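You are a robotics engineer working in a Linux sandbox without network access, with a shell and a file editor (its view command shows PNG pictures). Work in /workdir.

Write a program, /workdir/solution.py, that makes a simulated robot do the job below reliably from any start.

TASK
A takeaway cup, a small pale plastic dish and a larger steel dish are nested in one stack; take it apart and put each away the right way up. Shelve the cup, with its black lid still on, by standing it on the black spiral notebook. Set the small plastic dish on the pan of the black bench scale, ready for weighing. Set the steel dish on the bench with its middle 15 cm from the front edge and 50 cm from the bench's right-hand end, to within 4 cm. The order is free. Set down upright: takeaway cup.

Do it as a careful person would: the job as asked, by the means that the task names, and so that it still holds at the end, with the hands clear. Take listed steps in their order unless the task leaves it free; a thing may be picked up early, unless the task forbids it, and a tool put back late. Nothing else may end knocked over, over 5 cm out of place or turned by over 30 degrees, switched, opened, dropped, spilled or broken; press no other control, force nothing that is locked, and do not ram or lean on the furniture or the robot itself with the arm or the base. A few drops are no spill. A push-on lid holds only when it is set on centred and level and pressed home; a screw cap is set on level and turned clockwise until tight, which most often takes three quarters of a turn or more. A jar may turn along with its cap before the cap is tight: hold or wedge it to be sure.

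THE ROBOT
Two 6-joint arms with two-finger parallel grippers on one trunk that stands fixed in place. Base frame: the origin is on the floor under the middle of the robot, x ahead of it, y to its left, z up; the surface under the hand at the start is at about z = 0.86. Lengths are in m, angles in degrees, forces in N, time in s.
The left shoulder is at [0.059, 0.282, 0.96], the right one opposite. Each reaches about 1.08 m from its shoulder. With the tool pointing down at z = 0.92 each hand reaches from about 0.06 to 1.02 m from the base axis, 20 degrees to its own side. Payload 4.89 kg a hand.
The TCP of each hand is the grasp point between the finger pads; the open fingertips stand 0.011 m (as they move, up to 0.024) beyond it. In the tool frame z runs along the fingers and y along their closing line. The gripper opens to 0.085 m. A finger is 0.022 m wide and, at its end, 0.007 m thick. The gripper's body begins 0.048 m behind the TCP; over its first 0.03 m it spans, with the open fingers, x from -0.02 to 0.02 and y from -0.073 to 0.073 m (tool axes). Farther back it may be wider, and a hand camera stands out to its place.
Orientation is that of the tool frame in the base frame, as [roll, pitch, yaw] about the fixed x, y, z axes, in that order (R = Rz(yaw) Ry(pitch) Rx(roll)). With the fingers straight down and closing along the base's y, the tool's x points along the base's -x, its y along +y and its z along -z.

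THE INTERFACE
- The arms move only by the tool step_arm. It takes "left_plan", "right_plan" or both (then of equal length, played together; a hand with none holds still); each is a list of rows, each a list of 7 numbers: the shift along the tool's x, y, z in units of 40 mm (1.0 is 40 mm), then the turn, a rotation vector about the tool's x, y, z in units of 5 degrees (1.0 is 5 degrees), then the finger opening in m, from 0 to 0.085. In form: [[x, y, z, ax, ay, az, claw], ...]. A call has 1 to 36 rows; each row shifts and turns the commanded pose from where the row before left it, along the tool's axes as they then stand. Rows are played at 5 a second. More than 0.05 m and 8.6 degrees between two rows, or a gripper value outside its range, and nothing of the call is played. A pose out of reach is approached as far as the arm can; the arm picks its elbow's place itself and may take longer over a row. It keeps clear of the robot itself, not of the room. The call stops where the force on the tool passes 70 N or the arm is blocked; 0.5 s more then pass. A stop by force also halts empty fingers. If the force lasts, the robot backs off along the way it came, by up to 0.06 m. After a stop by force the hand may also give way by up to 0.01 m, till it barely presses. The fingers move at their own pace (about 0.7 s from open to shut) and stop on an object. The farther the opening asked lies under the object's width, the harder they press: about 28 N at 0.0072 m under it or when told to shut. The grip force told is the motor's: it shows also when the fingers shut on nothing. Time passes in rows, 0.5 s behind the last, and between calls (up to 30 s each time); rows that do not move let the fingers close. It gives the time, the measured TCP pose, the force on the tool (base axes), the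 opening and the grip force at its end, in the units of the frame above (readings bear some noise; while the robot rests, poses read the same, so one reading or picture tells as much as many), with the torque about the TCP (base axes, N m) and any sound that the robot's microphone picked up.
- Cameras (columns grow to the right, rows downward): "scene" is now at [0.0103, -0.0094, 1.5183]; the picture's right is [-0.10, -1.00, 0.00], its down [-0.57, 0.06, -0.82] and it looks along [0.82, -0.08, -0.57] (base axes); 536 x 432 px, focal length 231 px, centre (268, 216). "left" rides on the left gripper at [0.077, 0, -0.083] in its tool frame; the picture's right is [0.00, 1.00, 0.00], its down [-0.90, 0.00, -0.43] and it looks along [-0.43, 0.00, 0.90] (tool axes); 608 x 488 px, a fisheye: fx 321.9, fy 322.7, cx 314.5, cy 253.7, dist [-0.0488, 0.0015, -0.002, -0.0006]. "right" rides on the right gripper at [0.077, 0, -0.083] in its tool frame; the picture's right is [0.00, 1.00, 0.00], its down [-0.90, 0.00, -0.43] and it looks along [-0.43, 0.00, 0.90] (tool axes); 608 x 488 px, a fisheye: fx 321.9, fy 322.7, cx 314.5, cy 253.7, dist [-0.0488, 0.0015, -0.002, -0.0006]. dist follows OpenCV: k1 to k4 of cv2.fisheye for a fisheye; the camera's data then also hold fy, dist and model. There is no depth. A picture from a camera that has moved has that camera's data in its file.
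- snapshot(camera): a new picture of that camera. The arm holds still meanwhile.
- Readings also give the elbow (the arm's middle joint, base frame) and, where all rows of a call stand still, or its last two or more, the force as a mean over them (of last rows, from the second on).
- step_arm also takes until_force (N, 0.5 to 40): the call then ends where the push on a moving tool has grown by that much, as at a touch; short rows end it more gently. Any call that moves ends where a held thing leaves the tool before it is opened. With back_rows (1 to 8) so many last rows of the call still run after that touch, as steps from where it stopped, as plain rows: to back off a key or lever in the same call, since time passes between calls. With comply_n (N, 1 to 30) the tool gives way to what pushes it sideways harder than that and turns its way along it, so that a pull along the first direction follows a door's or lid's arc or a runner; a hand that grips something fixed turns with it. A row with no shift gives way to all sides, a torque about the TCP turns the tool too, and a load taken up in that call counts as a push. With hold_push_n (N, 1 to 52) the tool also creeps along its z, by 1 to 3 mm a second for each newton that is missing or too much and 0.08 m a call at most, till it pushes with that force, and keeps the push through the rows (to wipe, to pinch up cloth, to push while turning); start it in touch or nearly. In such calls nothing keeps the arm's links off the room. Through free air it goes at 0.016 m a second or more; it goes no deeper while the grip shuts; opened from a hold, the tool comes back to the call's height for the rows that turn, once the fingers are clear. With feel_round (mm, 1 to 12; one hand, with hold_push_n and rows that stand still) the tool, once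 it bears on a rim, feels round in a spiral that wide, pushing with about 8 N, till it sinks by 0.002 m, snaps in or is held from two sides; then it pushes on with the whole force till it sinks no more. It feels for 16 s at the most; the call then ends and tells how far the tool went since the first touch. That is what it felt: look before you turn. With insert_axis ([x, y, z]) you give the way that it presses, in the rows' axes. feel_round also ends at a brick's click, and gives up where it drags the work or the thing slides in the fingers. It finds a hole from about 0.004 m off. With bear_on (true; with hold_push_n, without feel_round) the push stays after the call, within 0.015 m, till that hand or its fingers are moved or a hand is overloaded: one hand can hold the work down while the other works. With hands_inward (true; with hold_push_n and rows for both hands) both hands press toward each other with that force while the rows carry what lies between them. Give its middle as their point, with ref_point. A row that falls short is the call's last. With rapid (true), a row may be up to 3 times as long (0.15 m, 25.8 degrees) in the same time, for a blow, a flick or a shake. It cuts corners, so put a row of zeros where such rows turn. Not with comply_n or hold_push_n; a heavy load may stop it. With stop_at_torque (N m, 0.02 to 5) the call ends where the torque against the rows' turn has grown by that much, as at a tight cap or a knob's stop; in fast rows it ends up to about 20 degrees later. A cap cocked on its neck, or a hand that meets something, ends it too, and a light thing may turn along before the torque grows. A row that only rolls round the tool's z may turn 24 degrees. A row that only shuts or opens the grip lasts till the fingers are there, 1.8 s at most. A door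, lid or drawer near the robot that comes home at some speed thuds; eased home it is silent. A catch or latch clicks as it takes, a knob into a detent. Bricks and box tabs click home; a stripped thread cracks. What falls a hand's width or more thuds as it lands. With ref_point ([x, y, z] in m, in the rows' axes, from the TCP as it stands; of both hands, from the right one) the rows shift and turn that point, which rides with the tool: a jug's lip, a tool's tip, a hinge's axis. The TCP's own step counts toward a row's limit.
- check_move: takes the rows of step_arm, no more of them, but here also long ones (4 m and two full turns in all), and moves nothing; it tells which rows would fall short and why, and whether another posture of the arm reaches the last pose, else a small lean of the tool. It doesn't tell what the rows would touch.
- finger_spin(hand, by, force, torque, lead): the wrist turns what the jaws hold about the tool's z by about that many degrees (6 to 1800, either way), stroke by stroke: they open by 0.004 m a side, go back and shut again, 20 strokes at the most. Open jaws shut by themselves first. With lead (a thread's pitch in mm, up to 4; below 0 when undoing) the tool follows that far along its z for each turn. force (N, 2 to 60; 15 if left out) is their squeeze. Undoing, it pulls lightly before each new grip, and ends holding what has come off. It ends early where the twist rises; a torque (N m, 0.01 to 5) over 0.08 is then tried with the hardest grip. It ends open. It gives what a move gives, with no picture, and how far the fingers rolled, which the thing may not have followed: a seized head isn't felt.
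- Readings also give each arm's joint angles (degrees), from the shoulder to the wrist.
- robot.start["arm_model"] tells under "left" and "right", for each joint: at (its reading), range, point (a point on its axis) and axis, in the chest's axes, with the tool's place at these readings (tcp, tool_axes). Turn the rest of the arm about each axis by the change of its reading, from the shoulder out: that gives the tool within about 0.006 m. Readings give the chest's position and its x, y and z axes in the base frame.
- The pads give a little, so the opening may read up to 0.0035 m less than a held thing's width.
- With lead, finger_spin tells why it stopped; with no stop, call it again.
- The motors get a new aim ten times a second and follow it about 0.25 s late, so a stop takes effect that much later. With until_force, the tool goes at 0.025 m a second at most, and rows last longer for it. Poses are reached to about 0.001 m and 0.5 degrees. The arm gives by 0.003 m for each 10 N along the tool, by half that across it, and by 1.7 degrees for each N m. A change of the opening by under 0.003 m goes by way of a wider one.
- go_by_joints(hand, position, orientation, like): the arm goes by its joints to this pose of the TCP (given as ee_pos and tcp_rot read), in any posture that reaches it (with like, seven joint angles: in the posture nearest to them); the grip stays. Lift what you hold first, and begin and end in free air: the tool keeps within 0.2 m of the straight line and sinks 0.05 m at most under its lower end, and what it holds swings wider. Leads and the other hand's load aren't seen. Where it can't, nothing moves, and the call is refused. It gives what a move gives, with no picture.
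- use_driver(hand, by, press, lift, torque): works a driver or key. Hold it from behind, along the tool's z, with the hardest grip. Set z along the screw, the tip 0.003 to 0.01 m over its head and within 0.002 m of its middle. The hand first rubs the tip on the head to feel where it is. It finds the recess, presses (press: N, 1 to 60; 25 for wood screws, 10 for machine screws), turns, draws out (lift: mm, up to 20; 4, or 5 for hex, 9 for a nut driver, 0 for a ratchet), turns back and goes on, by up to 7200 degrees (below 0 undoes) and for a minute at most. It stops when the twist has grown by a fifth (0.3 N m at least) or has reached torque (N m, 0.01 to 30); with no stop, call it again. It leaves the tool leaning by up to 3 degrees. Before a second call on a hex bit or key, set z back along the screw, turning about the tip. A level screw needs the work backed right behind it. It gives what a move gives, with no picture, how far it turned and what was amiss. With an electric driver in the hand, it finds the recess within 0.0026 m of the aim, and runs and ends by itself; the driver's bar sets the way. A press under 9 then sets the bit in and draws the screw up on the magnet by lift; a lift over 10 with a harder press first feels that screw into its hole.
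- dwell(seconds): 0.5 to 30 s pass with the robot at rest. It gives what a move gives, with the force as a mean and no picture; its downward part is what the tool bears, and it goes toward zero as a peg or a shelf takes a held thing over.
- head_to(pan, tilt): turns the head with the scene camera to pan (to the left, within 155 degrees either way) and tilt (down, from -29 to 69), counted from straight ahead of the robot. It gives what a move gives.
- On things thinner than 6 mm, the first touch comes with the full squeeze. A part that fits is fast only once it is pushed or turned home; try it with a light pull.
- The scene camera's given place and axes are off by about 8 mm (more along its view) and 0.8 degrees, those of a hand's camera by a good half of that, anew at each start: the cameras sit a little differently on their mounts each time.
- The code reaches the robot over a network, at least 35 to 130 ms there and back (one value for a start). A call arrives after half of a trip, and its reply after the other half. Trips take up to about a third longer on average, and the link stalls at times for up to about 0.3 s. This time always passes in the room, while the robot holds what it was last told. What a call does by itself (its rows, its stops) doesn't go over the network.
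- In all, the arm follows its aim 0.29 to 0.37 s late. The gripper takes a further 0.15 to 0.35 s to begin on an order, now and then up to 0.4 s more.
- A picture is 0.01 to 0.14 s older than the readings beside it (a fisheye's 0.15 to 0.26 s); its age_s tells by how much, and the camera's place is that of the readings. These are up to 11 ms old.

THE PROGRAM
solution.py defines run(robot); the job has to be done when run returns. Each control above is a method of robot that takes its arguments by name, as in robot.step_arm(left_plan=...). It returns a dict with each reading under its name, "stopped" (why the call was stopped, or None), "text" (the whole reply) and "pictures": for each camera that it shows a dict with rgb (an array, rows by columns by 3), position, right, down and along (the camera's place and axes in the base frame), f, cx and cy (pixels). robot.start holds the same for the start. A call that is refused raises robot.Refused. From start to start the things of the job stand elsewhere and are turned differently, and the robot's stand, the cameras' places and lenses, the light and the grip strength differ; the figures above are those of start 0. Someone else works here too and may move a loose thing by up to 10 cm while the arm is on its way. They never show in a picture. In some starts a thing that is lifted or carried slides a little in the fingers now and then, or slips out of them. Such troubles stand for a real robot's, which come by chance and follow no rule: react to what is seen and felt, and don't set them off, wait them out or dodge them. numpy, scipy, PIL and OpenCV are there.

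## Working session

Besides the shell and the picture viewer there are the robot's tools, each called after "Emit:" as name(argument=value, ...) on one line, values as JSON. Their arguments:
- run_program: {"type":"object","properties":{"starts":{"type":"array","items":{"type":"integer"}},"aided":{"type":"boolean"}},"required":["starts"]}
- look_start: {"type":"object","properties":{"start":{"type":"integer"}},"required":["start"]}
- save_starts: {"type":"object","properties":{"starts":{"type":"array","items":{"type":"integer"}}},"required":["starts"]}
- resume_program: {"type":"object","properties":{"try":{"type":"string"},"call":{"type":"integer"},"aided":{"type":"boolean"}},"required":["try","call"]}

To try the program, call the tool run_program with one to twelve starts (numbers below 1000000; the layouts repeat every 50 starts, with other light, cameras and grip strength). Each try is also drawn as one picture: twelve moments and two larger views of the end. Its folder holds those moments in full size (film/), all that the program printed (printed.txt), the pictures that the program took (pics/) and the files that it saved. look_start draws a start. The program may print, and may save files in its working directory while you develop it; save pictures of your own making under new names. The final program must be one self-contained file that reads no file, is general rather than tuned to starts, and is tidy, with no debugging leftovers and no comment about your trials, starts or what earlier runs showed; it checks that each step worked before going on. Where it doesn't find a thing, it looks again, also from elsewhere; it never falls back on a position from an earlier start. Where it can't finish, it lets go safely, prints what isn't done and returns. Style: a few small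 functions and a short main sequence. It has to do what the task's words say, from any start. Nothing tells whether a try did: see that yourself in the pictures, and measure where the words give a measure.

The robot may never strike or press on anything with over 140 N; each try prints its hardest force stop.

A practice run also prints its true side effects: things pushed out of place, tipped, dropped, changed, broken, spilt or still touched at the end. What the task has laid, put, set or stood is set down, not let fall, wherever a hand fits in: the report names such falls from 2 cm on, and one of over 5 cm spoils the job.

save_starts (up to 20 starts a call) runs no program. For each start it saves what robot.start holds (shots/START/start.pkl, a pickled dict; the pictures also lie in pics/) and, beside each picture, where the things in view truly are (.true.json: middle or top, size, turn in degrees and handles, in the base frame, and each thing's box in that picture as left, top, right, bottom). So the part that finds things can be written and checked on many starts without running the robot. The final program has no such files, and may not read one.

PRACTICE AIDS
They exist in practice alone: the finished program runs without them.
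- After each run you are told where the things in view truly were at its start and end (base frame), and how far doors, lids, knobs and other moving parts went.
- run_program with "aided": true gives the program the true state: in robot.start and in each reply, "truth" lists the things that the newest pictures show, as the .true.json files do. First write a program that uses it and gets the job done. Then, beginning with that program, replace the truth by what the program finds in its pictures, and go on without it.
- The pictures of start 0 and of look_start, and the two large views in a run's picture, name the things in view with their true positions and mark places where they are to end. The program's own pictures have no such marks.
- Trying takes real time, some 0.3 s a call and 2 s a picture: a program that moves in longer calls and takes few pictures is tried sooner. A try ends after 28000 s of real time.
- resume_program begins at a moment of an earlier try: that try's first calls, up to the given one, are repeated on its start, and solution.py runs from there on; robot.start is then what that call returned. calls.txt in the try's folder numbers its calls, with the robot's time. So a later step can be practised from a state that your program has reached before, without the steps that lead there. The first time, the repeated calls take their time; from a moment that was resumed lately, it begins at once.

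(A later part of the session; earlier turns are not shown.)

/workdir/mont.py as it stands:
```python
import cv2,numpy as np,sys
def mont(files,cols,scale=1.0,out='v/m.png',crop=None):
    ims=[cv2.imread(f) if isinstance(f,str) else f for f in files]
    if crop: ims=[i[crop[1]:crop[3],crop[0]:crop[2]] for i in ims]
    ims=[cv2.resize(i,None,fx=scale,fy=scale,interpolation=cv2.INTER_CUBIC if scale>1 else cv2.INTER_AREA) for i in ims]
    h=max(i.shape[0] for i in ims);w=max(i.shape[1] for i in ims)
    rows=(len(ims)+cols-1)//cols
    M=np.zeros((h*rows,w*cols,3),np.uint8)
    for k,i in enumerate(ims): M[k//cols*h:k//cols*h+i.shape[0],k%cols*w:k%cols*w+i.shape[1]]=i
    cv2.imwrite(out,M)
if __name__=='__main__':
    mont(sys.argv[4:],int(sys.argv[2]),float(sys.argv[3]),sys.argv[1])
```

View /workdir/v/a.png

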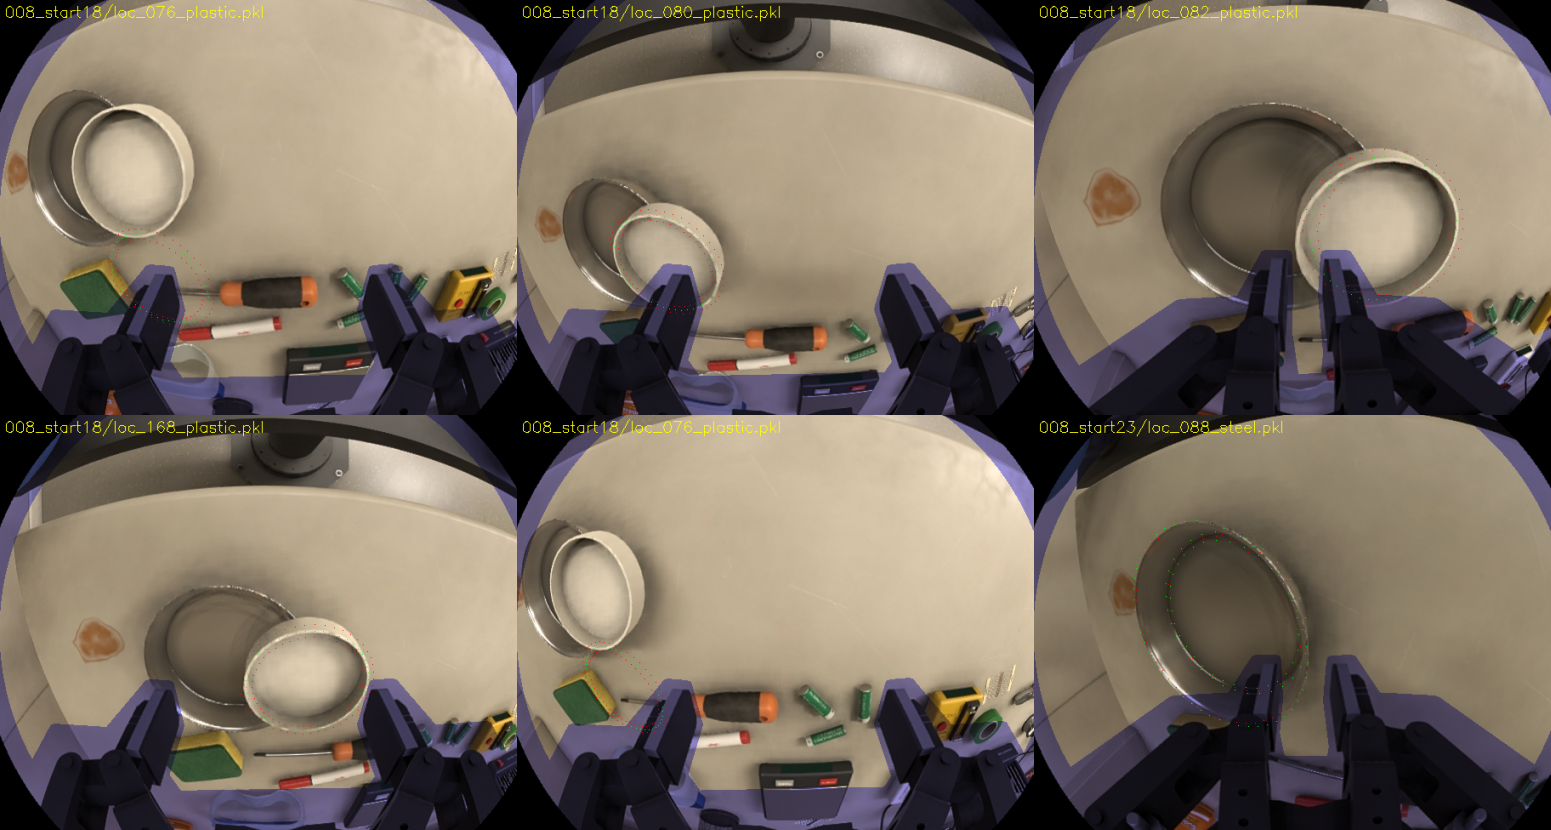

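```bash
cd /workdir && cat final.py
```

```text
"""Takes the nested stack apart: cup onto the notebook, plastic dish onto the scale, steel dish onto its spot.

Things are found by fitting their outlines to the hand cameras' pictures. A pose is a place
in the base frame followed by a rotation vector; lengths are in metres.
"""
import copy
import itertools
from collections import namedtuple

import cv2
import numpy as np
from scipy.optimize import least_squares
from scipy.spatial.transform import Rotation

BENCH, SHELF = 0.86, 1.386  # heights of their tops
FREE_DEPTH = 0.32  # this far behind the bench's front edge a hand still passes the shelf
STEEL_SPOT = np.array([0.15, 0.50, 0.0])  # from the bench's front right corner
LEVEL = 0.1  # a dish seen to lean less (radians) stands level
CUP_DIP = 27  # degrees that the fingers point downward when they hold the cup
OPEN = 0.085
ATTEMPTS = 7


class Trouble(Exception):
    """A step did not go as meant."""


# Geometry

def at(point, z):
    return np.array([point[0], point[1], z])


def turn(rotvec):
    return Rotation.from_rotvec(rotvec).as_matrix()


def unit(vectors):
    return vectors / np.linalg.norm(vectors, axis=-1, keepdims=True)


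def apart(a, b):
    return np.linalg.norm(a[:3] - b[:3])


def pointing(heading, dip):
    """Tool axes with the fingers toward heading and down by dip (degrees), the camera on top."""
    return Rotation.from_euler("xyz", [180, dip - 90, heading], degrees=True).as_matrix()


def grid(middle, reach, cell):
    """A level square of points round middle; the first index runs along x."""
    steps = np.arange(-round(reach / cell), round(reach / cell) + 1) * cell
    return np.stack(np.meshgrid(steps, steps, [0.0], indexing="ij"), -1)[:, :, 0] + middle


def ring(radius, z=0.0, count=48):
    angles = np.arange(count) * 2 * np.pi / count
    return np.c_[radius * np.cos(angles), radius * np.sin(angles), np.full(count, z)]


def frame(middle, half, grow, count=12):
    """Points along the four sides of a level rectangle, each side moved outward by grow."""
    steps = np.linspace(-1, 1, 2 * count + 1)[1::2]
    sides = [(s * (half[0] + grow), t * half[1], 0) for s in (-1, 1) for t in steps]
    ends = [(t * half[0], s * (half[1] + grow), 0) for s in (-1, 1) for t in steps]
    return np.array(sides + ends) + middle


# The things. An outline is two matching sets of points, on the darker and the lighter side of a thing's edges.

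def groove(radius, z, gap, count):
    return [np.vstack([ring(radius + step, z, count) for step in (-off, off)]) for off in (0, gap + 0.001)]


def lid_outline(gap, sight):
    behind = (sight @ ring(1).T + 0.038 > -0.55 * sight[:, 2:])[..., None]  # there the raised top hides the skirt
    edges = [np.where(behind, ring(0.031 + step, 0.013), ring(0.038 + step)) for step in (-gap, gap)]
    lines = [np.tile(line, (len(sight), 1, 1)) for line in groove(0.0235, 0.012, gap, 16)]
    return np.concatenate([edges, lines], 2)


def plastic_outline(gap, _):
    return groove(0.0485, 0, 1.5 * gap, 48)[::-1]


def steel_outline(gap, _):
    return np.hstack([[ring(0.074 - gap), ring(0.074 + gap)], groove(0.062, -0.028, gap, 32)])


def notebook_outline(gap, _):
    return [frame(0, (0.105, 0.074), step) for step in (-gap, gap)]


def scale_outline(gap, _):
    return [np.vstack([frame((-0.015, 0, -0.003), (0.0788, 0.0635), step),
                       *(frame((-0.078, key, 0), (0.007, 0.012), -step, 2) for key in (-0.03, 0.03))])
            for step in (-gap / 2, gap / 2)]


def corner_outline(gap, _):
    along = np.arange(0.01, 0.46, 0.01)
    return [np.array([(t, step, 0) for t in along[:35]] + [(step, t, 0) for t in along]) for step in (-gap, gap)]


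# heights and turns (degrees) are searched in steps of cell; play is the further freedom in height, lean and turn;
# least is the match needed. A shiny thing's edges may be dark or light.
Thing = namedtuple("Thing", "name outline heights turns cell play least shiny", defaults=[False])
CUP = Thing("cup", lid_outline, (0.932, 0.95, 1.465), (0,), 0.004, (0.006, 0, 0), 0.42)
PLASTIC = Thing("plastic dish", plastic_outline, (0.882, 0.896, 0.911), (0,), 0.004, (0.006, 0.15, 0), 0.5)
STEEL = Thing("steel dish", steel_outline, (0.902,), (0,), 0.003, (0.002, 0.04, 0), 0.35, shiny=True)
NOTEBOOK = Thing("notebook", notebook_outline, (1.399,), range(0, 180, 8), 0.008, (0, 0, 0.05), 0.45)
SCALE = Thing("scale", scale_outline, (0.889,), range(-30, 31, 10), 0.006, (0, 0, 0.06), 0.57)
CORNER = Thing("bench corner", corner_outline, (BENCH,), (0,), 0.007, (0, 0, 0.02), 0.65)

# foot is the way from a thing's outline down to its base; widths are what the shut fingers may read on it.
Grip = namedtuple("Grip", "opening approach lift foot widths")
GRIPS = {CUP: Grip(OPEN, 0.08, 0.06, 0.072, (0.045, 0.072)),
         PLASTIC: Grip(0.016, 0.04, 0.043, 0.022, (0.002, 0.012)),
         STEEL: Grip(0.025, 0.04, 0.018, 0.042, (0.002, 0.012))}


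# Seeing

class View:
    """A hand camera's picture, read at points of the base frame."""

    def __init__(self, picture, place, tool, width, mount):
        self.shot = picture, place, tool, width
        axes = np.array([picture[k] for k in ("right", "down", "along")]).T
        self.eye = picture["position"] + axes @ mount[:3]
        self.axes = axes @ turn(mount[3:])
        self.colour = np.log(cv2.GaussianBlur(picture["rgb"].astype(np.float32), (0, 0), 0.7) + 10)
        self.shade = self.colour.mean(2)
        rows, cols = np.indices(self.shade.shape)
        self.clear = np.float32(np.hypot(cols - picture["cx"], rows - picture["cy"]) < 0.98 * picture["f"])
        for part in hand_parts(width):
            hull = cv2.convexHull(self.pixels(place + part @ tool.T).round().astype(np.int32))
            cv2.fillConvexPoly(self.clear, hull, 0)
            cv2.polylines(self.clear, [hull], True, 0, 9)

    def pixels(self, points):
        lens = self.shot[0]
        x, y, z = np.moveaxis(np.float32((points - self.eye) @ self.axes), -1, 0)
        off = np.hypot(x, y) + 1e-9
        angle = np.minimum(np.arctan2(off, z), 1.6)
        bent = angle * np.polyval([*lens["dist"][::-1], 1], angle ** 2) / off
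        return np.float32(np.stack([lens["cx"] + lens["f"] * x * bent, lens["cy"] + lens["fy"] * y * bent], -1))

    def read(self, points, image=None):
        """The log brightness at a 2-D array of points; NaN where they are out of sight."""
        where = self.pixels(points)
        values = cv2.remap(self.shade if image is None else image, where, None, cv2.INTER_LINEAR)
        values[cv2.remap(self.clear, where, None, cv2.INTER_LINEAR) < 0.99] = np.nan
        return values

    def likeness(self, sample):
        """This view, shaded by how near its colours come to that at the sample points."""
        off = self.colour - np.nanmedian(self.read(sample[None], self.colour), (0, 1))
        view = copy.copy(self)
        view.shade = np.exp(-((off[..., 0] - off[..., 2]) / 0.07) ** 2 - (off.mean(2) / 0.5) ** 2)
        return view


def hand_parts(width):
    """Yields the corners (tool frame) of what blocks the camera's view: palm, fingers and a cup between them."""
    yield np.array(list(itertools.product((0, 0.036), (-0.04, 0.04), (-0.06, -0.08))))
    inner, tip = width / 2, 0.024 - 1.8 * width ** 2
    pad = (inner, tip), (inner + 0.010, tip), (inner + 0.018, tip - 0.04), (inner, tip - 0.04)
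    links = (inner, tip - 0.036), (inner + 0.033, tip - 0.042), (0.075, -0.07), (0.0, -0.08)
    for side, (profile, top) in itertools.product((-1, 1), ((pad, 0.012), (links, 0.02))):
        yield np.array([(x, side * y, z) for x in (-0.012, top) for y, z in profile])
    if GRIPS[CUP].widths[0] < width < GRIPS[CUP].widths[1]:
        yield np.vstack([ring(0.046, 0.026), ring(0.036, 0.048)]) @ pointing(0, CUP_DIP)


def matched_points(views):
    """Yields, for each pair of views, the places on a level plane where both see the same details."""
    plane = grid(at(np.mean([view.eye for view in views], 0) + [0.15, 0, 0], BENCH + 0.015), 0.4, 0.001)
    flat, seen = [], []
    for view in views:
        shade = view.read(plane)
        seen.append(cv2.erode(np.uint8(np.isfinite(shade)), np.ones((31, 31))))
        shade = np.nan_to_num(shade, nan=np.nanmedian(shade))
        flat.append(np.uint8(np.clip(128 + 110 * (shade - cv2.GaussianBlur(shade, (0, 0), 15)), 0, 255)))
    for a, b in itertools.permutations(range(len(views)), 2):
        here = cv2.goodFeaturesToTrack(flat[a], 200, 0.02, 7, mask=seen[a] & seen[b], blockSize=7)
        if here is not None:
            there, ok, misfit = cv2.calcOpticalFlowPyrLK(flat[a], flat[b], here, None, winSize=(15, 15))
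            back = cv2.calcOpticalFlowPyrLK(flat[b], flat[a], there, None, winSize=(15, 15))[0]
            good = (ok > 0) & (misfit < 12) & (np.linalg.norm(back - here, axis=2) < 0.4)
            yield [(views[k], plane[0, 0] + cells[good] @ [[0, 0.001, 0], [0.001, 0, 0]])
                   for k, cells in ((a, here), (b, there))]


def fit_mount(views):
    """The camera's shift and turn on its mount that make the sight lines to the same details meet."""
    pairs = list(matched_points(views))

    def gaps(mount):
        found = [mount * [10, 10, 10, 5, 5, 5]]
        for pair in pairs:
            eyes = [view.eye + view.axes @ mount[:3] for view, _ in pair]
            rays = [(points - view.eye) @ view.axes @ turn(-mount[3:]) @ view.axes.T for view, points in pair]
            found.append(unit(np.cross(*rays)) @ (eyes[0] - eyes[1]) * 1000)
        return np.concatenate(found)

    mount = np.zeros(6)
    for scale in (3.0, 0.3):
        mount = least_squares(gaps, mount, loss="cauchy", f_scale=scale, x_scale=0.005).x
    if np.sum(np.abs(gaps(mount)) < 0.5) < 60:
        raise Trouble("too few details to calibrate a hand camera")
    return mount


def match(views, thing, poses, gap):
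    """How well the thing's outline follows edges in the views at each pose; 1 at best."""
    axes = turn(-poses[:, 3:])
    steps = []
    for view in views:
        outline = thing.outline(gap, poses[:, :3] - view.eye)
        dark, light = (view.read(poses[:, None, :3] + points @ axes) for points in outline)
        steps.append(light - dark)
    steps = np.tanh(np.hstack(steps) / (0.12 if thing.shiny else 0.2))
    if thing.shiny:
        steps = steps * np.roll(steps, 1, 1)
    return np.nansum(steps, 1) / np.maximum(np.isfinite(steps).sum(1), 0.6 * steps.shape[1])


def refine(views, thing, pose):
    """The best match near the pose, and its pose."""
    random = np.random.default_rng(0)
    height, lean, spin = thing.play
    play = np.array([thing.cell, thing.cell, height, lean, lean, spin])
    for gap, spread in ((0.8, 2), (0.6, 1.5), (0.4, 1.5), (0.4, 0.8), (0.4, 0.4), (0.4, 0.2)):
        poses = pose + random.normal(size=(600, 6)) * random.random((600, 1)) * play * spread
        pose = poses[np.argmax(match(views, thing, poses, gap * thing.cell))]
    return match(views, thing, pose[None], 0.6 * thing.cell)[0], pose


def locate(views, thing, near, reach):
    """The pose of the thing within reach of near, as the views show it."""
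    places = grid(at(near, 0), reach, thing.cell).reshape(-1, 3)
    poses = np.vstack([np.pad(places, ((0, 0), (0, 3))) + [0, 0, z, 0, 0, np.radians(spin)]
                       for z in thing.heights if abs(z - near[2]) < 0.3 for spin in thing.turns])
    parts = np.array_split(poses, len(poses) // 2000 + 1)
    scores = np.concatenate([match(views, thing, part, thing.cell) for part in parts])
    found = []
    for _ in range(3):
        best = poses[np.argmax(scores)]
        found.append(refine(views, thing, best))
        scores[np.linalg.norm(poses[:, :2] - best[:2], axis=1) < 0.015] = -1
    score, pose = max(found, key=lambda candidate: candidate[0])
    if score < thing.least:
        raise Trouble(f"the {thing.name} is not to be seen")
    return pose


# Moving

class Arm:
    def __init__(self, robot, hand, rest):
        self.robot, self.hand, self.rest = robot, hand, rest
        self.opening = OPEN
        self.mount = np.zeros(6)
        self.free_x = np.inf
        self.note(robot.start)

    def note(self, reply):
        self.place = np.array(reply[self.hand + "_ee_pos"])
        self.tool = Rotation.from_euler("xyz", reply[self.hand + "_tcp_rot"], degrees=True).as_matrix()
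        self.width = reply[self.hand + "_width"]

    def play(self, place, tool, shares, **options):
        """Plays rows that end at these shares of the straight way to the pose; tells why they stopped, if they did."""
        shift, spin = self.tool.T @ (place - self.place), Rotation.from_matrix(self.tool.T @ tool).as_rotvec()
        rows = [(np.r_[turn(-spin * a) @ shift / 0.04, np.degrees(spin) / 5] * (b - a)).tolist() + [self.opening]
                for a, b in zip(shares, shares[1:])]
        for first in range(0, len(rows), 36):
            reply = self.robot.step_arm(**{self.hand + "_plan": rows[first:first + 36]}, **options)
            self.note(reply)
            if reply["stopped"]:
                return reply["stopped"]
        return None

    def move(self, place, tool):
        angle = np.degrees(Rotation.from_matrix(self.tool.T @ tool).magnitude())
        count = 4 + int(max(apart(place, self.place) / 0.03, angle / 5))
        stopped = self.play(place, tool, np.r_[np.sin(np.linspace(0, np.pi / 2, count)) ** 2, 1, 1])
        if stopped or apart(place, self.place) > 0.02:
            raise Trouble(stopped or f"the {self.hand} hand did not get there")

    def touch(self, place, step, force):
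        """Goes slowly toward the place until something pushes back."""
        self.play(place, self.tool, np.linspace(0, 1, 2 + int(apart(place, self.place) / step)), until_force=force)

    def grip(self, opening):
        self.opening = opening
        self.play(self.place, self.tool, np.zeros(6))

    def holds(self, thing):
        return self.opening == 0 and GRIPS[thing].widths[0] < self.width < GRIPS[thing].widths[1]

    def off_shelf(self, place):
        """A place over the shelf, drawn back to before its front edge."""
        way = pointing(shelf_heading(place), 0)[:, 2]
        return place - way * max(place[0] - self.free_x, 0) / way[0]

    def travel(self, place, tool):
        """Moves to the pose, round the shelf where that lies between."""
        if self.place[2] > SHELF > place[2]:
            self.move(self.off_shelf(self.place), self.tool)
        if self.place[2] < SHELF < place[2]:
            self.move(self.off_shelf(place), tool)
        self.move(place, tool)

    def look(self):
        picture = self.robot.snapshot(camera=self.hand)["pictures"][self.hand]
        return View(picture, self.place, self.tool, self.width, self.mount)


def shelf_heading(place):
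    """The heading (degrees) in which the right hand reaches over the shelf with its wrist clear of the edge."""
    return np.clip(np.degrees(np.arctan2(place[1] + 0.42, place[0] - 0.06)) + 13, 15, 50)


def viewpoint(arm, thing, place):
    """The hand's pose for a look at the thing, if that is at the place."""
    if place[2] > SHELF:
        tool, above = pointing(shelf_heading(place), CUP_DIP), at(place, SHELF + 0.14)
        return (above - 0.18 * at(tool[:, 2], 0) if thing is CUP else arm.off_shelf(above)), tool
    if thing is CUP:
        return at(place, BENCH + 0.2) + [0.04, -0.11, 0], pointing(110, 45)
    return at(place, BENCH + 0.155) + [0.03, 0, 0], pointing(180, 90)


def hold(thing, pose, side):
    """The hand's pose on the thing: round the cup under its lid, or on a dish's left (side 1) or right (-1) wall."""
    if thing is CUP:
        return pose[:3] - [0, 0, 0.029], pointing(shelf_heading(pose) if pose[2] > SHELF else 110, CUP_DIP)
    radius, above, flare = (0.046, 0.012, 0) if thing is PLASTIC else (0.074, 0.003, np.radians(20))
    lean = turn(pose[3:]) if np.linalg.norm(pose[3:]) > LEVEL else np.eye(3)
    return pose[:3] + lean @ [0, side * radius, above], lean @ turn([-side * flare, 0, 0]) @ pointing(180, 90)


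# The job. seen holds the pose at which each thing was last seen or left.

def calibrate(arm, y):
    """Fits the hand camera's mount to views of the bench from several sides, and returns these views."""
    views = [arm.look()]
    for x, z, heading, dip in ((0.48, 1.12, 235, 90), (0.48, 1.1, 125, 90), (0.48, 1.08, 180, 110), (0.4, 1.08, 180, 70)):
        arm.move(np.array([x, y, z]), pointing(heading, dip))
        views.append(arm.look())
    arm.move(*arm.rest)
    arm.mount = fit_mount([View(*view.shot, np.zeros(6)) for view in views])
    return [View(*view.shot, arm.mount) for view in views]


def survey(seen, left, right, attempt):
    """Finds the bench's corner, the stack and the scale; the notebook is to be sought on the shelf above."""
    y = 0.16 + 0.05 * (attempt % 3)
    left_views, right_views = calibrate(left, y), calibrate(right, -y)
    seen[CUP] = seen[PLASTIC] = seen[STEEL] = locate(right_views, CUP, [0.45, -0.1, BENCH], 0.3)
    stack = at(seen[CUP], BENCH)
    bench_views = [view.likeness(stack + ring(0.12)) for view in right_views]
    seen[CORNER] = locate(bench_views, CORNER, stack - [0.3, 0.3, 0], 0.3)
    seen[SCALE] = locate(left_views, SCALE, seen[CORNER][:3] + [0.45, 0.6, 0], 0.25)
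    seen[NOTEBOOK] = at(seen[CORNER], SHELF) + [0.55, 0.2, 0.01]
    right.free_x = seen[CORNER][0] + FREE_DEPTH
    return True


def find(seen, arm, thing):
    """Looks for the thing from two places near where it was, then from places round about."""
    arm.opening = OPEN
    for k, (x, y) in enumerate(((0, 0), (-0.08, 0), (0, -0.08), (0.05, 0.05))):
        views = []
        for side in (-0.03, 0.03):
            arm.travel(*viewpoint(arm, thing, seen[thing][:3] + [x, y + side, 0]))
            views.append(arm.look())
        try:
            seen[thing] = locate(views, thing, seen[thing], 0.25 if k or thing is NOTEBOOK else 0.13)
            return
        except Trouble as trouble:
            print(f"{trouble} from here")
    raise Trouble(f"the {thing.name} was not found")


def goal(seen, thing, support):
    """The pose that the thing is to end in."""
    place = seen[support][:3] + [0, 0, GRIPS[thing].foot]
    if support is CORNER:
        place += turn(seen[CORNER][3:]) @ STEEL_SPOT
    if support is NOTEBOOK:
        place[0] -= np.clip(place[0] - min(seen[CORNER][0] + 0.62, 0.89), 0, 0.03)  # its near part, if it lies far back
    return np.r_[place, 0, 0, 0]


def pick_up(arm, thing, place):
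    """Closes in on the thing from the approach pose, grips it and lifts it."""
    arm.touch(place, 0.005, 4)
    if apart(arm.place, place) > 0.007:
        raise Trouble(f"the fingers met something on their way to the {thing.name}")
    arm.grip(0.0)
    if not arm.holds(thing):
        raise Trouble(f"the fingers did not close on the {thing.name}")
    arm.move(arm.place + [0, 0, GRIPS[thing].lift], arm.tool)


def carry(arm, thing, place, tool):
    """Brings the held thing to just over the hand's place; on the bench by way of its free front strip."""
    over = place + [0, 0, 0.02]
    if max(arm.place[2], over[2]) < SHELF:
        lane, level = min(arm.place[0], over[0]), max(arm.place[2], over[2])
        for stop in np.array([[lane, arm.place[1], level], [lane, over[1], level], at(over, level)]):
            if apart(stop, arm.place) > 0.01:
                arm.move(stop, tool)
    arm.travel(over, tool)
    if not arm.holds(thing):
        raise Trouble(f"the {thing.name} slipped out")


def follow(seen, arm, thing, support, side):
    """Carries the thing toward its support until a look from close by shows that this has stayed put."""
    for _ in range(3):
        before = seen[support]
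        place, tool = hold(thing, goal(seen, thing, support), side)
        short = 0.16 * unit(at(tool[:, 2], 0)) if thing is CUP else 0  # the cup hides what is right under it
        carry(arm, thing, place - short, tool)
        seen[support] = locate([arm.look()], support, before, 0.13)
        if apart(seen[support], before) < 0.02:
            return
    raise Trouble(f"the {support.name} was not seen twice in the same place")


def set_down(arm, thing, place, tool):
    carry(arm, thing, place, tool)
    for _ in range(2):
        arm.touch(place - [0, 0, 0.02], 0.002, 4 if thing is STEEL else 3)
        if arm.place[2] < place[2] + 0.007:
            return


def transfer(seen, arm, thing, support, side):
    """Takes the thing to its goal. In trouble it is put back; the hand always ends empty and drawn back."""
    grip, origin = GRIPS[thing], seen[thing]
    place, tool = hold(thing, origin, side)
    arm.opening = grip.opening
    arm.travel(place - grip.approach * tool[:, 2], tool)
    if apart(locate([arm.look()], thing, origin, 0.02), origin) > 0.008:
        raise Trouble(f"the {thing.name} is not where it was")
    try:
        pick_up(arm, thing, place)
        if support is not CORNER:
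            follow(seen, arm, thing, support, side)
        set_down(arm, thing, *hold(thing, goal(seen, thing, support), side))
    except Trouble:
        if arm.holds(thing):
            arm.move(arm.place + [0, 0, 0.01], arm.tool)
            carry(arm, thing, place + [0, 0, grip.lift - 0.02], tool)
            set_down(arm, thing, place, tool)
        raise
    finally:
        left_at = arm.place + arm.tool @ tool.T @ (origin[:3] - place)
        on_shelf = left_at[2] > SHELF and left_at[0] > arm.free_x + 0.06
        seen[thing] = at(left_at, (SHELF if on_shelf else BENCH) + grip.foot)
        arm.grip(grip.opening)
        arm.move(arm.place - grip.approach * arm.tool[:, 2], arm.tool)


def put_away(seen, arm, thing, support, tolerance, attempt):
    """True if the thing is seen at its goal; else it is taken there, by its other side at each attempt."""
    if support is not CORNER:
        find(seen, arm, support)
    find(seen, arm, thing)
    if apart(seen[thing], goal(seen, thing, support)) < tolerance:
        return True
    transfer(seen, arm, thing, support, (-1) ** attempt)
    return False


def withdraw(arm, _):
    arm.travel(*arm.rest)
    return True


def persist(step, *arguments):
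    """Repeats the step until it tells that it is done."""
    for attempt in range(ATTEMPTS):
        try:
            if step(*arguments, attempt):
                return True
        except Trouble as trouble:
            print(trouble)
    return False


def run(robot):
    left = Arm(robot, "left", rest=(np.array([0.42, 0.4, 1.02]), pointing(180, 90)))
    right = Arm(robot, "right", rest=(np.array([0.42, -0.45, 1.2]), pointing(110, 60)))
    jobs = [(right, CUP, NOTEBOOK, 0.025), (left, PLASTIC, SCALE, 0.008), (left, STEEL, CORNER, 0.015)]
    seen, done = {}, {}
    if persist(survey, seen, left, right):
        for arm, thing, support, tolerance in jobs * 2:  # the second round sees that all is still in place
            done[thing] = persist(put_away, seen, arm, thing, support, tolerance)
            still_nested = not done[thing] and apart(seen[thing], seen[STEEL]) < 0.08
            if not persist(withdraw, arm) or still_nested:
                break
    for thing in GRIPS:
        if not done.get(thing):
            print(f"Not done: the {thing.name} was not seen in its place.")
```

```bash
cd /workdir && cat harness.py && cat rec.py && cat summ.py && ls runs
```

```text
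# ---- development harness (not part of the final program)
import pickle as _pk, time as _tm
np.set_printoptions(precision=4, suppress=True, linewidth=220)
_LOG = open('log.txt', 'w', buffering=1)
_TRUTH = {}
_LAST = {}
_N = [0]
def _log(*a): _print(*a, file=_LOG)
_print = print
def print(*a): _print(*a); _log('PRINT', *a)
def _truth(r):
    for t in r.get('truth') or []:
        n = t['name']; _TRUTH[n] = t
        if n in ('takeaway cup', 'mint dish', 'steel parts dish', 'notebook', 'scale pan'):
            v = (t.get('centre', t.get('top')), t['yaw'], t.get('tilt'), t.get('foot_top_z'))
            if _LAST.get(n) != v: _log('      *', n, *v)
            _LAST[n] = v
class _Robot:
    def __init__(s, r): s.r = r; s.start = r.start; s.Refused = r.Refused; _truth(r.start)
    def step_arm(s, **k):
        r = s.r.step_arm(**k); h = 'left' if 'left_plan' in k else 'right'; _N[0] += 1
        _log('#%d' % _N[0], h, 'n', len(k[h + '_plan']), 'U' if 'until_force' in k else '', 't', r['t'], r[h + '_ee_pos'], r[h + '_tcp_rot'], 'F', r[h + '_wrist_force'], 'w', r[h + '_width'], r[h + '_gripper_force'], 'q', r[h + '_joint angles'], (r['stopped'] or '')[:75]); _truth(r)
        return r
    def snapshot(s, **k):
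        r = s.r.snapshot(**k); _N[0] += 1; _truth(r); r['pictures'][k['camera']]['n'] = _N[0]
        return r
_refine = refine; _SC = []
def refine(v, t, p):
    r = _refine(v, t, p); _SC.append(r); return r
_locate = locate
_TN = {'cup': 'takeaway cup', 'plastic dish': 'mint dish', 'steel dish': 'steel parts dish', 'notebook': 'notebook', 'scale': 'scale pan', 'bench corner': 'lab bench top'}
def locate(views, thing, near, reach):
    _SC.clear(); t = _tm.process_time()
    try: return _locate(views, thing, near, reach)
    finally:
        f = sorted(_SC, key=lambda a: -a[0]); T = _TRUTH.get(_TN[thing.name]); e = ''
        if T:
            c = np.array(T.get('centre', T.get('top'))) - (np.array([.15, .77, 0]) if thing is CORNER else 0); e = 'err %.1f %.1f' % tuple((f[0][1] - np.r_[c, 0, 0, 0])[:2] * 1000)
        o = max([a[0] for a in f if apart(a[1], f[0][1]) > .015] + [0])
        _log('LOC', thing.name.replace(' ', '_'), 'nv', len(views), 'score %.2f other %.2f' % (f[0][0], o), f[0][1], e, '%.1fs' % (_tm.process_time() - t))
        _pk.dump(dict(shots=[({**v.shot[0], 'rgb': cv2.imencode('.png', v.shot[0]['rgb'])[1]}, *v.shot[1:]) for v in views], mounts=dict(_M), thing=thing.name, near=near, reach=reach, truth=T, pose=f[0][1]), open('loc_%03d_%s.pkl' % (_N[0], thing.name.split()[0]), 'wb'))
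_M = {}
_calibrate = calibrate
def calibrate(arm, y):
    v = _calibrate(arm, y); _M[arm.hand] = arm.mount; _log('MOUNT', arm.hand, arm.mount); return v
_run = run
def run(robot): _run(_Robot(robot))
import pickle,glob,cv2,numpy as np,final as F,time
from mont import mont
np.set_printoptions(precision=1,suppress=True,linewidth=200)
TH={t.name:t for t in (F.CUP,F.PLASTIC,F.STEEL,F.NOTEBOOK,F.SCALE,F.CORNER)}
def load(f):
    d=pickle.load(open(f,'rb'));h='right' if d['thing'] in('cup','notebook','bench corner') else 'left'
    d['views']=[F.View({**s[0],'rgb':cv2.imdecode(s[0]['rgb'],1)},*s[1:],d['mounts'][h]) for s in d['shots']]
    T=d['truth'];d['c']=np.array(T.get('centre',T.get('top'))) if T else d['pose'][:3]
    return d
def draw(f,k=0,thing=None,pose=None):
    d=load(f);v=d['views'][k];t=thing or TH[d['thing']];p=d['pose'] if pose is None else pose
    im=v.shot[0]['rgb'][:,:,::-1].copy();im[v.clear==0]=im[v.clear==0]*[1,.6,.6]
    for pts,col in zip(t.outline(.6*t.cell,(p[:3]-v.eye)[None]),((0,0,255),(0,255,0))):
        for u,w in v.pixels(p[:3]+np.reshape(pts,(-1,3))@F.turn(p[3:]).T): cv2.circle(im,(int(round(u)),int(round(w))),0,col,-1)
    cv2.putText(im,f[5:],(5,20),0,.6,(0,255,255),1)
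    return im
def score(files,thing,tag=''):
    out=[]
    for f in files:
        d=load(f);S=[];r=F.refine
        def ref(*a): S.append(r(*a));return S[-1]
        F.refine=ref
        try: F.locate(d['views'],thing,d['near'],d['reach'])
        except F.Trouble: pass
        F.refine=r;S.sort(key=lambda a:-a[0]);s,p=S[0]
        out.append([s*100,100*max([a[0] for a in S if F.apart(a[1],p)>.015]+[0]),*(p[:2]-d['c'][:2])*1000,p[2]*1000,*np.degrees(p[3:5])])
    out=np.array(out);print(tag,'n=%d'%len(out),' '.join('%s %.1f..%.1f'%(n,a,b) for n,a,b in zip('score other dx dy z rx ry'.split(),out.min(0),out.max(0)) if a!=b));return out
import sys,glob,re,collections,numpy as np
S=collections.defaultdict(list)
for pat in sys.argv[1:]:
  for r in sorted(glob.glob('runs/%s_*'%pat)):
    L=open(r+'/log.txt').read().split('\n')
    for l in L:
        m=re.match(r'LOC (\S+) nv (\d) score (\S+) other (\S+) \[(.*)\] (err (\S+) (\S+))?',l)
        if m:
            p=[float(v) for v in m[5].split()]
            S[m[1]+m[2]+('s' if p[2]>1.42 else '')].append([float(m[3]),float(m[4]),float(m[7] or 0),float(m[8] or 0),p[2]*1000,np.degrees(np.hypot(p[3],p[4]))])
    P=[l[6:60] for l in L if l.startswith('PRINT')]
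    W=[float(re.search(r' w (\S+)',l)[1]) for l in L if l.startswith('#') and ' right ' in l];W=[w for w in W if .04<w<.075]
    if P or (W and max(W)-min(W)>.0012): print(r,P,'cupw',max(W+[0]),min(W+[1]))
for k,v in sorted(S.items()):
    v=np.array(v);print('%-16s n=%3d'%(k,len(v)),' '.join('%s %.2f..%.2f'%(n,a,b) for n,a,b in zip('score other dx dy z lean'.split(),v.min(0),v.max(0)) if a!=b))
003_start0
004_start0
005_start1
005_start2
005_start22
005_start3
005_start5
005_start6
006_start10
006_start12
006_start14
006_start16
006_start19
006_start20
006_start30
006_start32
006_start4
006_start7
006_start8
006_start9
007_start19
007_start30
007_start7
008_start11
008_start13
008_start15
008_start17
008_start18
008_start21
008_start22
008_start23
008_start24
008_start25
```

```bash
cd /workdir && grep -n -E "LOC|PRINT|left the|slip" runs/008_start23/log.txt | cut -c1-200 | sed -n 10,60p; ls runs/008_start23/*.pkl; echo; grep -n -E "LOC|PRINT" runs/008_start18/log.txt | cut -c1-160 | sed -n 10,70p
```

```text
46:LOC scale nv 2 score 0.97 other 0.00 [ 0.7041  0.1408  0.889   0.      0.     -0.002 ]  0.3s
49:LOC plastic_dish nv 2 score 0.96 other 0.39 [ 0.3487 -0.119   0.8955  0.0086 -0.055   0.    ]  0.4s
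51:LOC plastic_dish nv 1 score 0.97 other 0.69 [ 0.3492 -0.1194  0.8958  0.0124 -0.0161  0.    ]  0.1s
58:LOC scale nv 1 score 0.80 other 0.46 [0.7049 0.1423 0.889  0.     0.     0.0147]  0.1s
65:LOC scale nv 2 score 0.87 other 0.45 [ 0.7043  0.1405  0.889   0.      0.     -0.0024]  0.3s
68:LOC plastic_dish nv 2 score 0.95 other 0.21 [ 0.7057  0.142   0.9107 -0.012  -0.0133  0.    ]  0.4s
72:LOC steel_dish nv 2 score 0.82 other 0.00 [ 0.3495 -0.119   0.9027 -0.0078  0.0002  0.    ]  0.3s
74:LOC steel_dish nv 1 score 0.71 other 0.00 [ 0.3501 -0.1186  0.904   0.0324  0.0261  0.    ]  0.1s
78:#92 left n 11  t 198.0 [0.3498, 0.1581, 0.9235] [-159.2, 0.3, 179.9] F [0.1, -0.6, 0.9] w 0.0 15.5 q [8.0, -14.8, 0.0, 140.2, 128.6, 69.5, 8.5] stopped in row 11 (left hand): the held thing left th
81:PRINT stopped in row 11 (left hand): the held thing left the tool; the commanded pose is now the measured one
84:LOC steel_dish nv 2 score 0.72 other 0.00 [ 0.3491 -0.0286  0.9038  0.0191  0.0048  0.    ]  0.5s
86:LOC steel_dish nv 1 score 0.06 other 0.04 [ 0.3609 -0.0074  0.904  -0.0655 -0.1807  0.    ]  0.1s
87:PRINT the steel dish is not to be seen
90:LOC steel_dish nv 2 score 0.71 other 0.00 [ 0.3149 -0.1121  0.9021 -0.0091  0.0149  0.    ]  0.5s
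92:LOC steel_dish nv 1 score 0.68 other 0.45 [ 0.3141 -0.1128  0.9026  0.0278  0.0189  0.    ]  0.1s
96:#110 left n 11  t 228.7 [0.3176, 0.1555, 0.923] [-159.3, 0.1, -180.0] F [-0.3, -1.3, -0.5] w 0.0003 16.6 q [9.5, -19.7, 0.0, 143.3, 127.2, 69.7, 10.2] stopped in row 11 (left hand): the held thing 
99:PRINT stopped in row 11 (left hand): the held thing left the tool; the commanded pose is now the measured one
102:LOC steel_dish nv 2 score 0.73 other 0.00 [ 0.3156 -0.0237  0.9038  0.009   0.0167  0.    ]  0.4s
104:LOC steel_dish nv 1 score 0.67 other 0.00 [ 0.3143 -0.026   0.9016  0.0016  0.0066  0.    ]  0.2s
116:LOC steel_dish nv 2 score 0.81 other 0.00 [ 0.3534  0.0862  0.9031 -0.0029  0.0141  0.    ]  0.5s
121:LOC notebook nv 2 score 0.93 other 0.00 [ 0.787  -0.2692  1.399   0.      0.      2.4262]  1.1s
124:LOC cup nv 2 score 0.57 other 0.27 [ 0.7978 -0.2655  1.4703  0.      0.      0.    ]  0.4s
129:LOC scale nv 2 score 0.87 other 0.45 [ 0.7041  0.1407  0.889   0.      0.     -0.0008]  0.4s
132:LOC plastic_dish nv 2 score 0.95 other 0.22 [ 0.7053  0.1422  0.9106 -0.0086 -0.0176  0.    ]  0.4s
136:LOC steel_dish nv 2 score 0.82 other 0.00 [0.3532 0.0855 0.9024 0.015  0.0015 0.    ]  0.5s
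runs/008_start23/loc_020_bench.pkl
runs/008_start23/loc_020_cup.pkl
runs/008_start23/loc_020_scale.pkl
runs/008_start23/loc_025_notebook.pkl
runs/008_start23/loc_030_cup.pkl
runs/008_start23/loc_032_cup.pkl
runs/008_start23/loc_038_notebook.pkl
runs/008_start23/loc_046_notebook.pkl
runs/008_start23/loc_050_cup.pkl
runs/008_start23/loc_056_scale.pkl
runs/008_start23/loc_060_plastic.pkl
runs/008_start23/loc_062_plastic.pkl
runs/008_start23/loc_069_scale.pkl
runs/008_start23/loc_077_scale.pkl
runs/008_start23/loc_081_plastic.pkl
runs/008_start23/loc_086_steel.pkl
runs/008_start23/loc_088_steel.pkl
runs/008_start23/loc_098_steel.pkl
runs/008_start23/loc_100_steel.pkl
runs/008_start23/loc_104_steel.pkl
runs/008_start23/loc_106_steel.pkl
runs/008_start23/loc_116_steel.pkl
runs/008_start23/loc_118_steel.pkl
runs/008_start23/loc_131_steel.pkl
runs/008_start23/loc_137_notebook.pkl
runs/008_start23/loc_141_cup.pkl
runs/008_start23/loc_147_scale.pkl
runs/008_start23/loc_151_plastic.pkl
runs/008_start23/loc_156_steel.pkl

46:LOC scale nv 2 score 0.97 other 0.00 [ 0.7547  0.14    0.889   0.      0.     -0.0022]  0.3s
49:LOC plastic_dish nv 2 score 0.97 other 0.18 [ 0.3998 -0.12    0.8952  0.0099 -0.      0.    ]  0.4s
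51:LOC plastic_dish nv 1 score 0.96 other 0.62 [ 0.4002 -0.1188  0.895  -0.0262  0.0185  0.    ]  0.1s
58:PRINT stopped in row 10 (left hand): the held thing left the tool; the commanded pose is now the measured one
61:LOC scale nv 2 score 0.97 other 0.45 [ 0.7545  0.1399  0.889   0.      0.     -0.0018]  0.3s
64:LOC plastic_dish nv 2 score 0.18 other 0.17 [ 0.496  -0.0458  0.9199  0.1394 -0.0008  0.    ]  0.4s
65:PRINT the plastic dish is not to be seen from here
68:LOC plastic_dish nv 2 score 0.77 other 0.25 [ 0.3988 -0.0525  0.9225  0.0054 -0.0087  0.    ]  0.9s
70:LOC plastic_dish nv 1 score 0.67 other 0.48 [ 0.4022 -0.046   0.9084  0.1326 -0.139   0.    ]  0.1s
71:PRINT the plastic dish is not where it was
74:LOC scale nv 2 score 0.97 other 0.44 [ 0.7545  0.1399  0.889   0.      0.     -0.0014]  0.3s
77:LOC plastic_dish nv 2 score 0.23 other 0.22 [ 0.4118 -0.05    0.8993 -0.1359 -0.0697  0.    ]  0.3s
78:PRINT the plastic dish is not to be seen from here
81:LOC plastic_dish nv 2 score 0.26 other 0.19 [ 0.5737 -0.1653  0.8858 -0.0861 -0.1214  0.    ]  0.9s
82:PRINT the plastic dish is not to be seen from here
85:LOC plastic_dish nv 2 score 0.20 other 0.17 [0.533  0.1948 0.8842 0.0557 0.1304 0.    ]  1.0s
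86:PRINT the plastic dish is not to be seen from here
89:LOC plastic_dish nv 2 score 0.31 other 0.18 [ 0.4104 -0.1457  0.9092  0.275   0.0649  0.    ]  1.0s
90:PRINT the plastic dish is not to be seen from here
91:PRINT the plastic dish was not found
94:LOC scale nv 2 score 0.97 other 0.44 [ 0.7545  0.1399  0.889   0.      0.     -0.0009]  0.3s
97:LOC plastic_dish nv 2 score 0.23 other 0.22 [ 0.4174 -0.1391  0.9016  0.0448  0.0773  0.    ]  0.4s
98:PRINT the plastic dish is not to be seen from here
101:LOC plastic_dish nv 2 score 0.25 other 0.19 [ 0.5639 -0.1641  0.891  -0.1034 -0.0477  0.    ]  0.9s
102:PRINT the plastic dish is not to be seen from here
105:LOC plastic_dish nv 2 score 0.20 other 0.18 [0.5311 0.1934 0.8842 0.0571 0.0664 0.    ]  1.2s
106:PRINT the plastic dish is not to be seen from here
109:LOC plastic_dish nv 2 score 0.18 other 0.17 [ 0.5532 -0.1712  0.8875 -0.1118 -0.0547  0.    ]  1.2s
110:PRINT the plastic dish is not to be seen from here
111:PRINT the plastic dish was not found
114:LOC scale nv 2 score 0.97 other 0.44 [ 0.7544  0.1398  0.889   0.      0.     -0.0015]  0.4s
117:LOC plastic_dish nv 2 score 0.29 other 0.23 [ 0.4136 -0.1252  0.8848  0.056   0.2201  0.    ]  0.5s
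118:PRINT the plastic dish is not to be seen from here
121:LOC plastic_dish nv 2 score 0.23 other 0.19 [ 0.5628 -0.1623  0.8921 -0.0851 -0.0619  0.    ]  1.2s
122:PRINT the plastic dish is not to be seen from here
125:LOC plastic_dish nv 2 score 0.20 other 0.17 [0.5337 0.1962 0.8837 0.0591 0.1298 0.    ]  1.2s
126:PRINT the plastic dish is not to be seen from here
129:LOC plastic_dish nv 2 score 0.25 other 0.19 [ 0.4184 -0.1397  0.9013  0.0296  0.1466  0.    ]  1.3s
130:PRINT the plastic dish is not to be seen from here
131:PRINT the plastic dish was not found
134:LOC scale nv 2 score 0.97 other 0.34 [ 0.7545  0.1399  0.889   0.      0.     -0.0013]  0.5s
137:LOC plastic_dish nv 2 score 0.33 other 0.22 [ 0.4234 -0.1362  0.9145  0.2238  0.3058  0.    ]  0.5s
138:PRINT the plastic dish is not to be seen from here
141:LOC plastic_dish nv 2 score 0.78 other 0.28 [ 0.3989 -0.0527  0.923   0.0115 -0.0084  0.    ]  1.2s
143:LOC plastic_dish nv 1 score 0.68 other 0.37 [ 0.4031 -0.0461  0.9088  0.1373 -0.106   0.    ]  0.1s
144:PRINT the plastic dish is not where it was
147:LOC scale nv 2 score 0.97 other 0.44 [ 0.7545  0.14    0.889   0.      0.     -0.0021]  0.4s
150:LOC plastic_dish nv 2 score 0.24 other 0.23 [ 0.418  -0.1396  0.9005  0.0392  0.0776  0.    ]  0.5s
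151:PRINT the plastic dish is not to be seen from here
154:LOC plastic_dish nv 2 score 0.76 other 0.25 [ 0.3991 -0.0525  0.9229  0.0129 -0.0037  0.    ]  1.1s
156:LOC plastic_dish nv 1 score 0.89 other 0.55 [ 0.3986 -0.0528  0.9237  0.0098  0.006   0.    ]  0.1s
163:LOC scale nv 1 score 0.78 other 0.45 [0.7553 0.1414 0.889  0.     0.     0.0042]  0.2s
171:LOC steel_dish nv 2 score 0.82 other 0.00 [ 0.3996 -0.1201  0.9011  0.0055 -0.0061  0.    ]  0.5s
173:LOC steel_dish nv 1 score 0.62 other 0.00 [ 0.399  -0.1196  0.9022  0.0185  0.021   0.    ]  0.1s
184:LOC steel_dish nv 2 score 0.82 other 0.00 [ 0.405   0.0861  0.9019 -0.0006  0.0022  0.    ]  0.4s
189:LOC notebook nv 2 score 0.76 other 0.00 [ 0.8435 -0.2659  1.399   0.      0.      3.0677]  1.1s
192:LOC cup nv 2 score 0.56 other 0.29 [ 0.8486 -0.2649  1.4702  0.      0.      0.    ]  0.4s
197:LOC scale nv 2 score 0.88 other 0.44 [ 0.7546  0.14    0.889   0.      0.     -0.0026]  0.3s
200:LOC plastic_dish nv 2 score 0.95 other 0.21 [ 0.7551  0.1401  0.9097 -0.0208 -0.01    0.    ]  0.5s
204:LOC steel_dish nv 2 score 0.83 other 0.00 [ 0.4048  0.0859  0.9012  0.0084 -0.0085  0.    ]  0.4s
```

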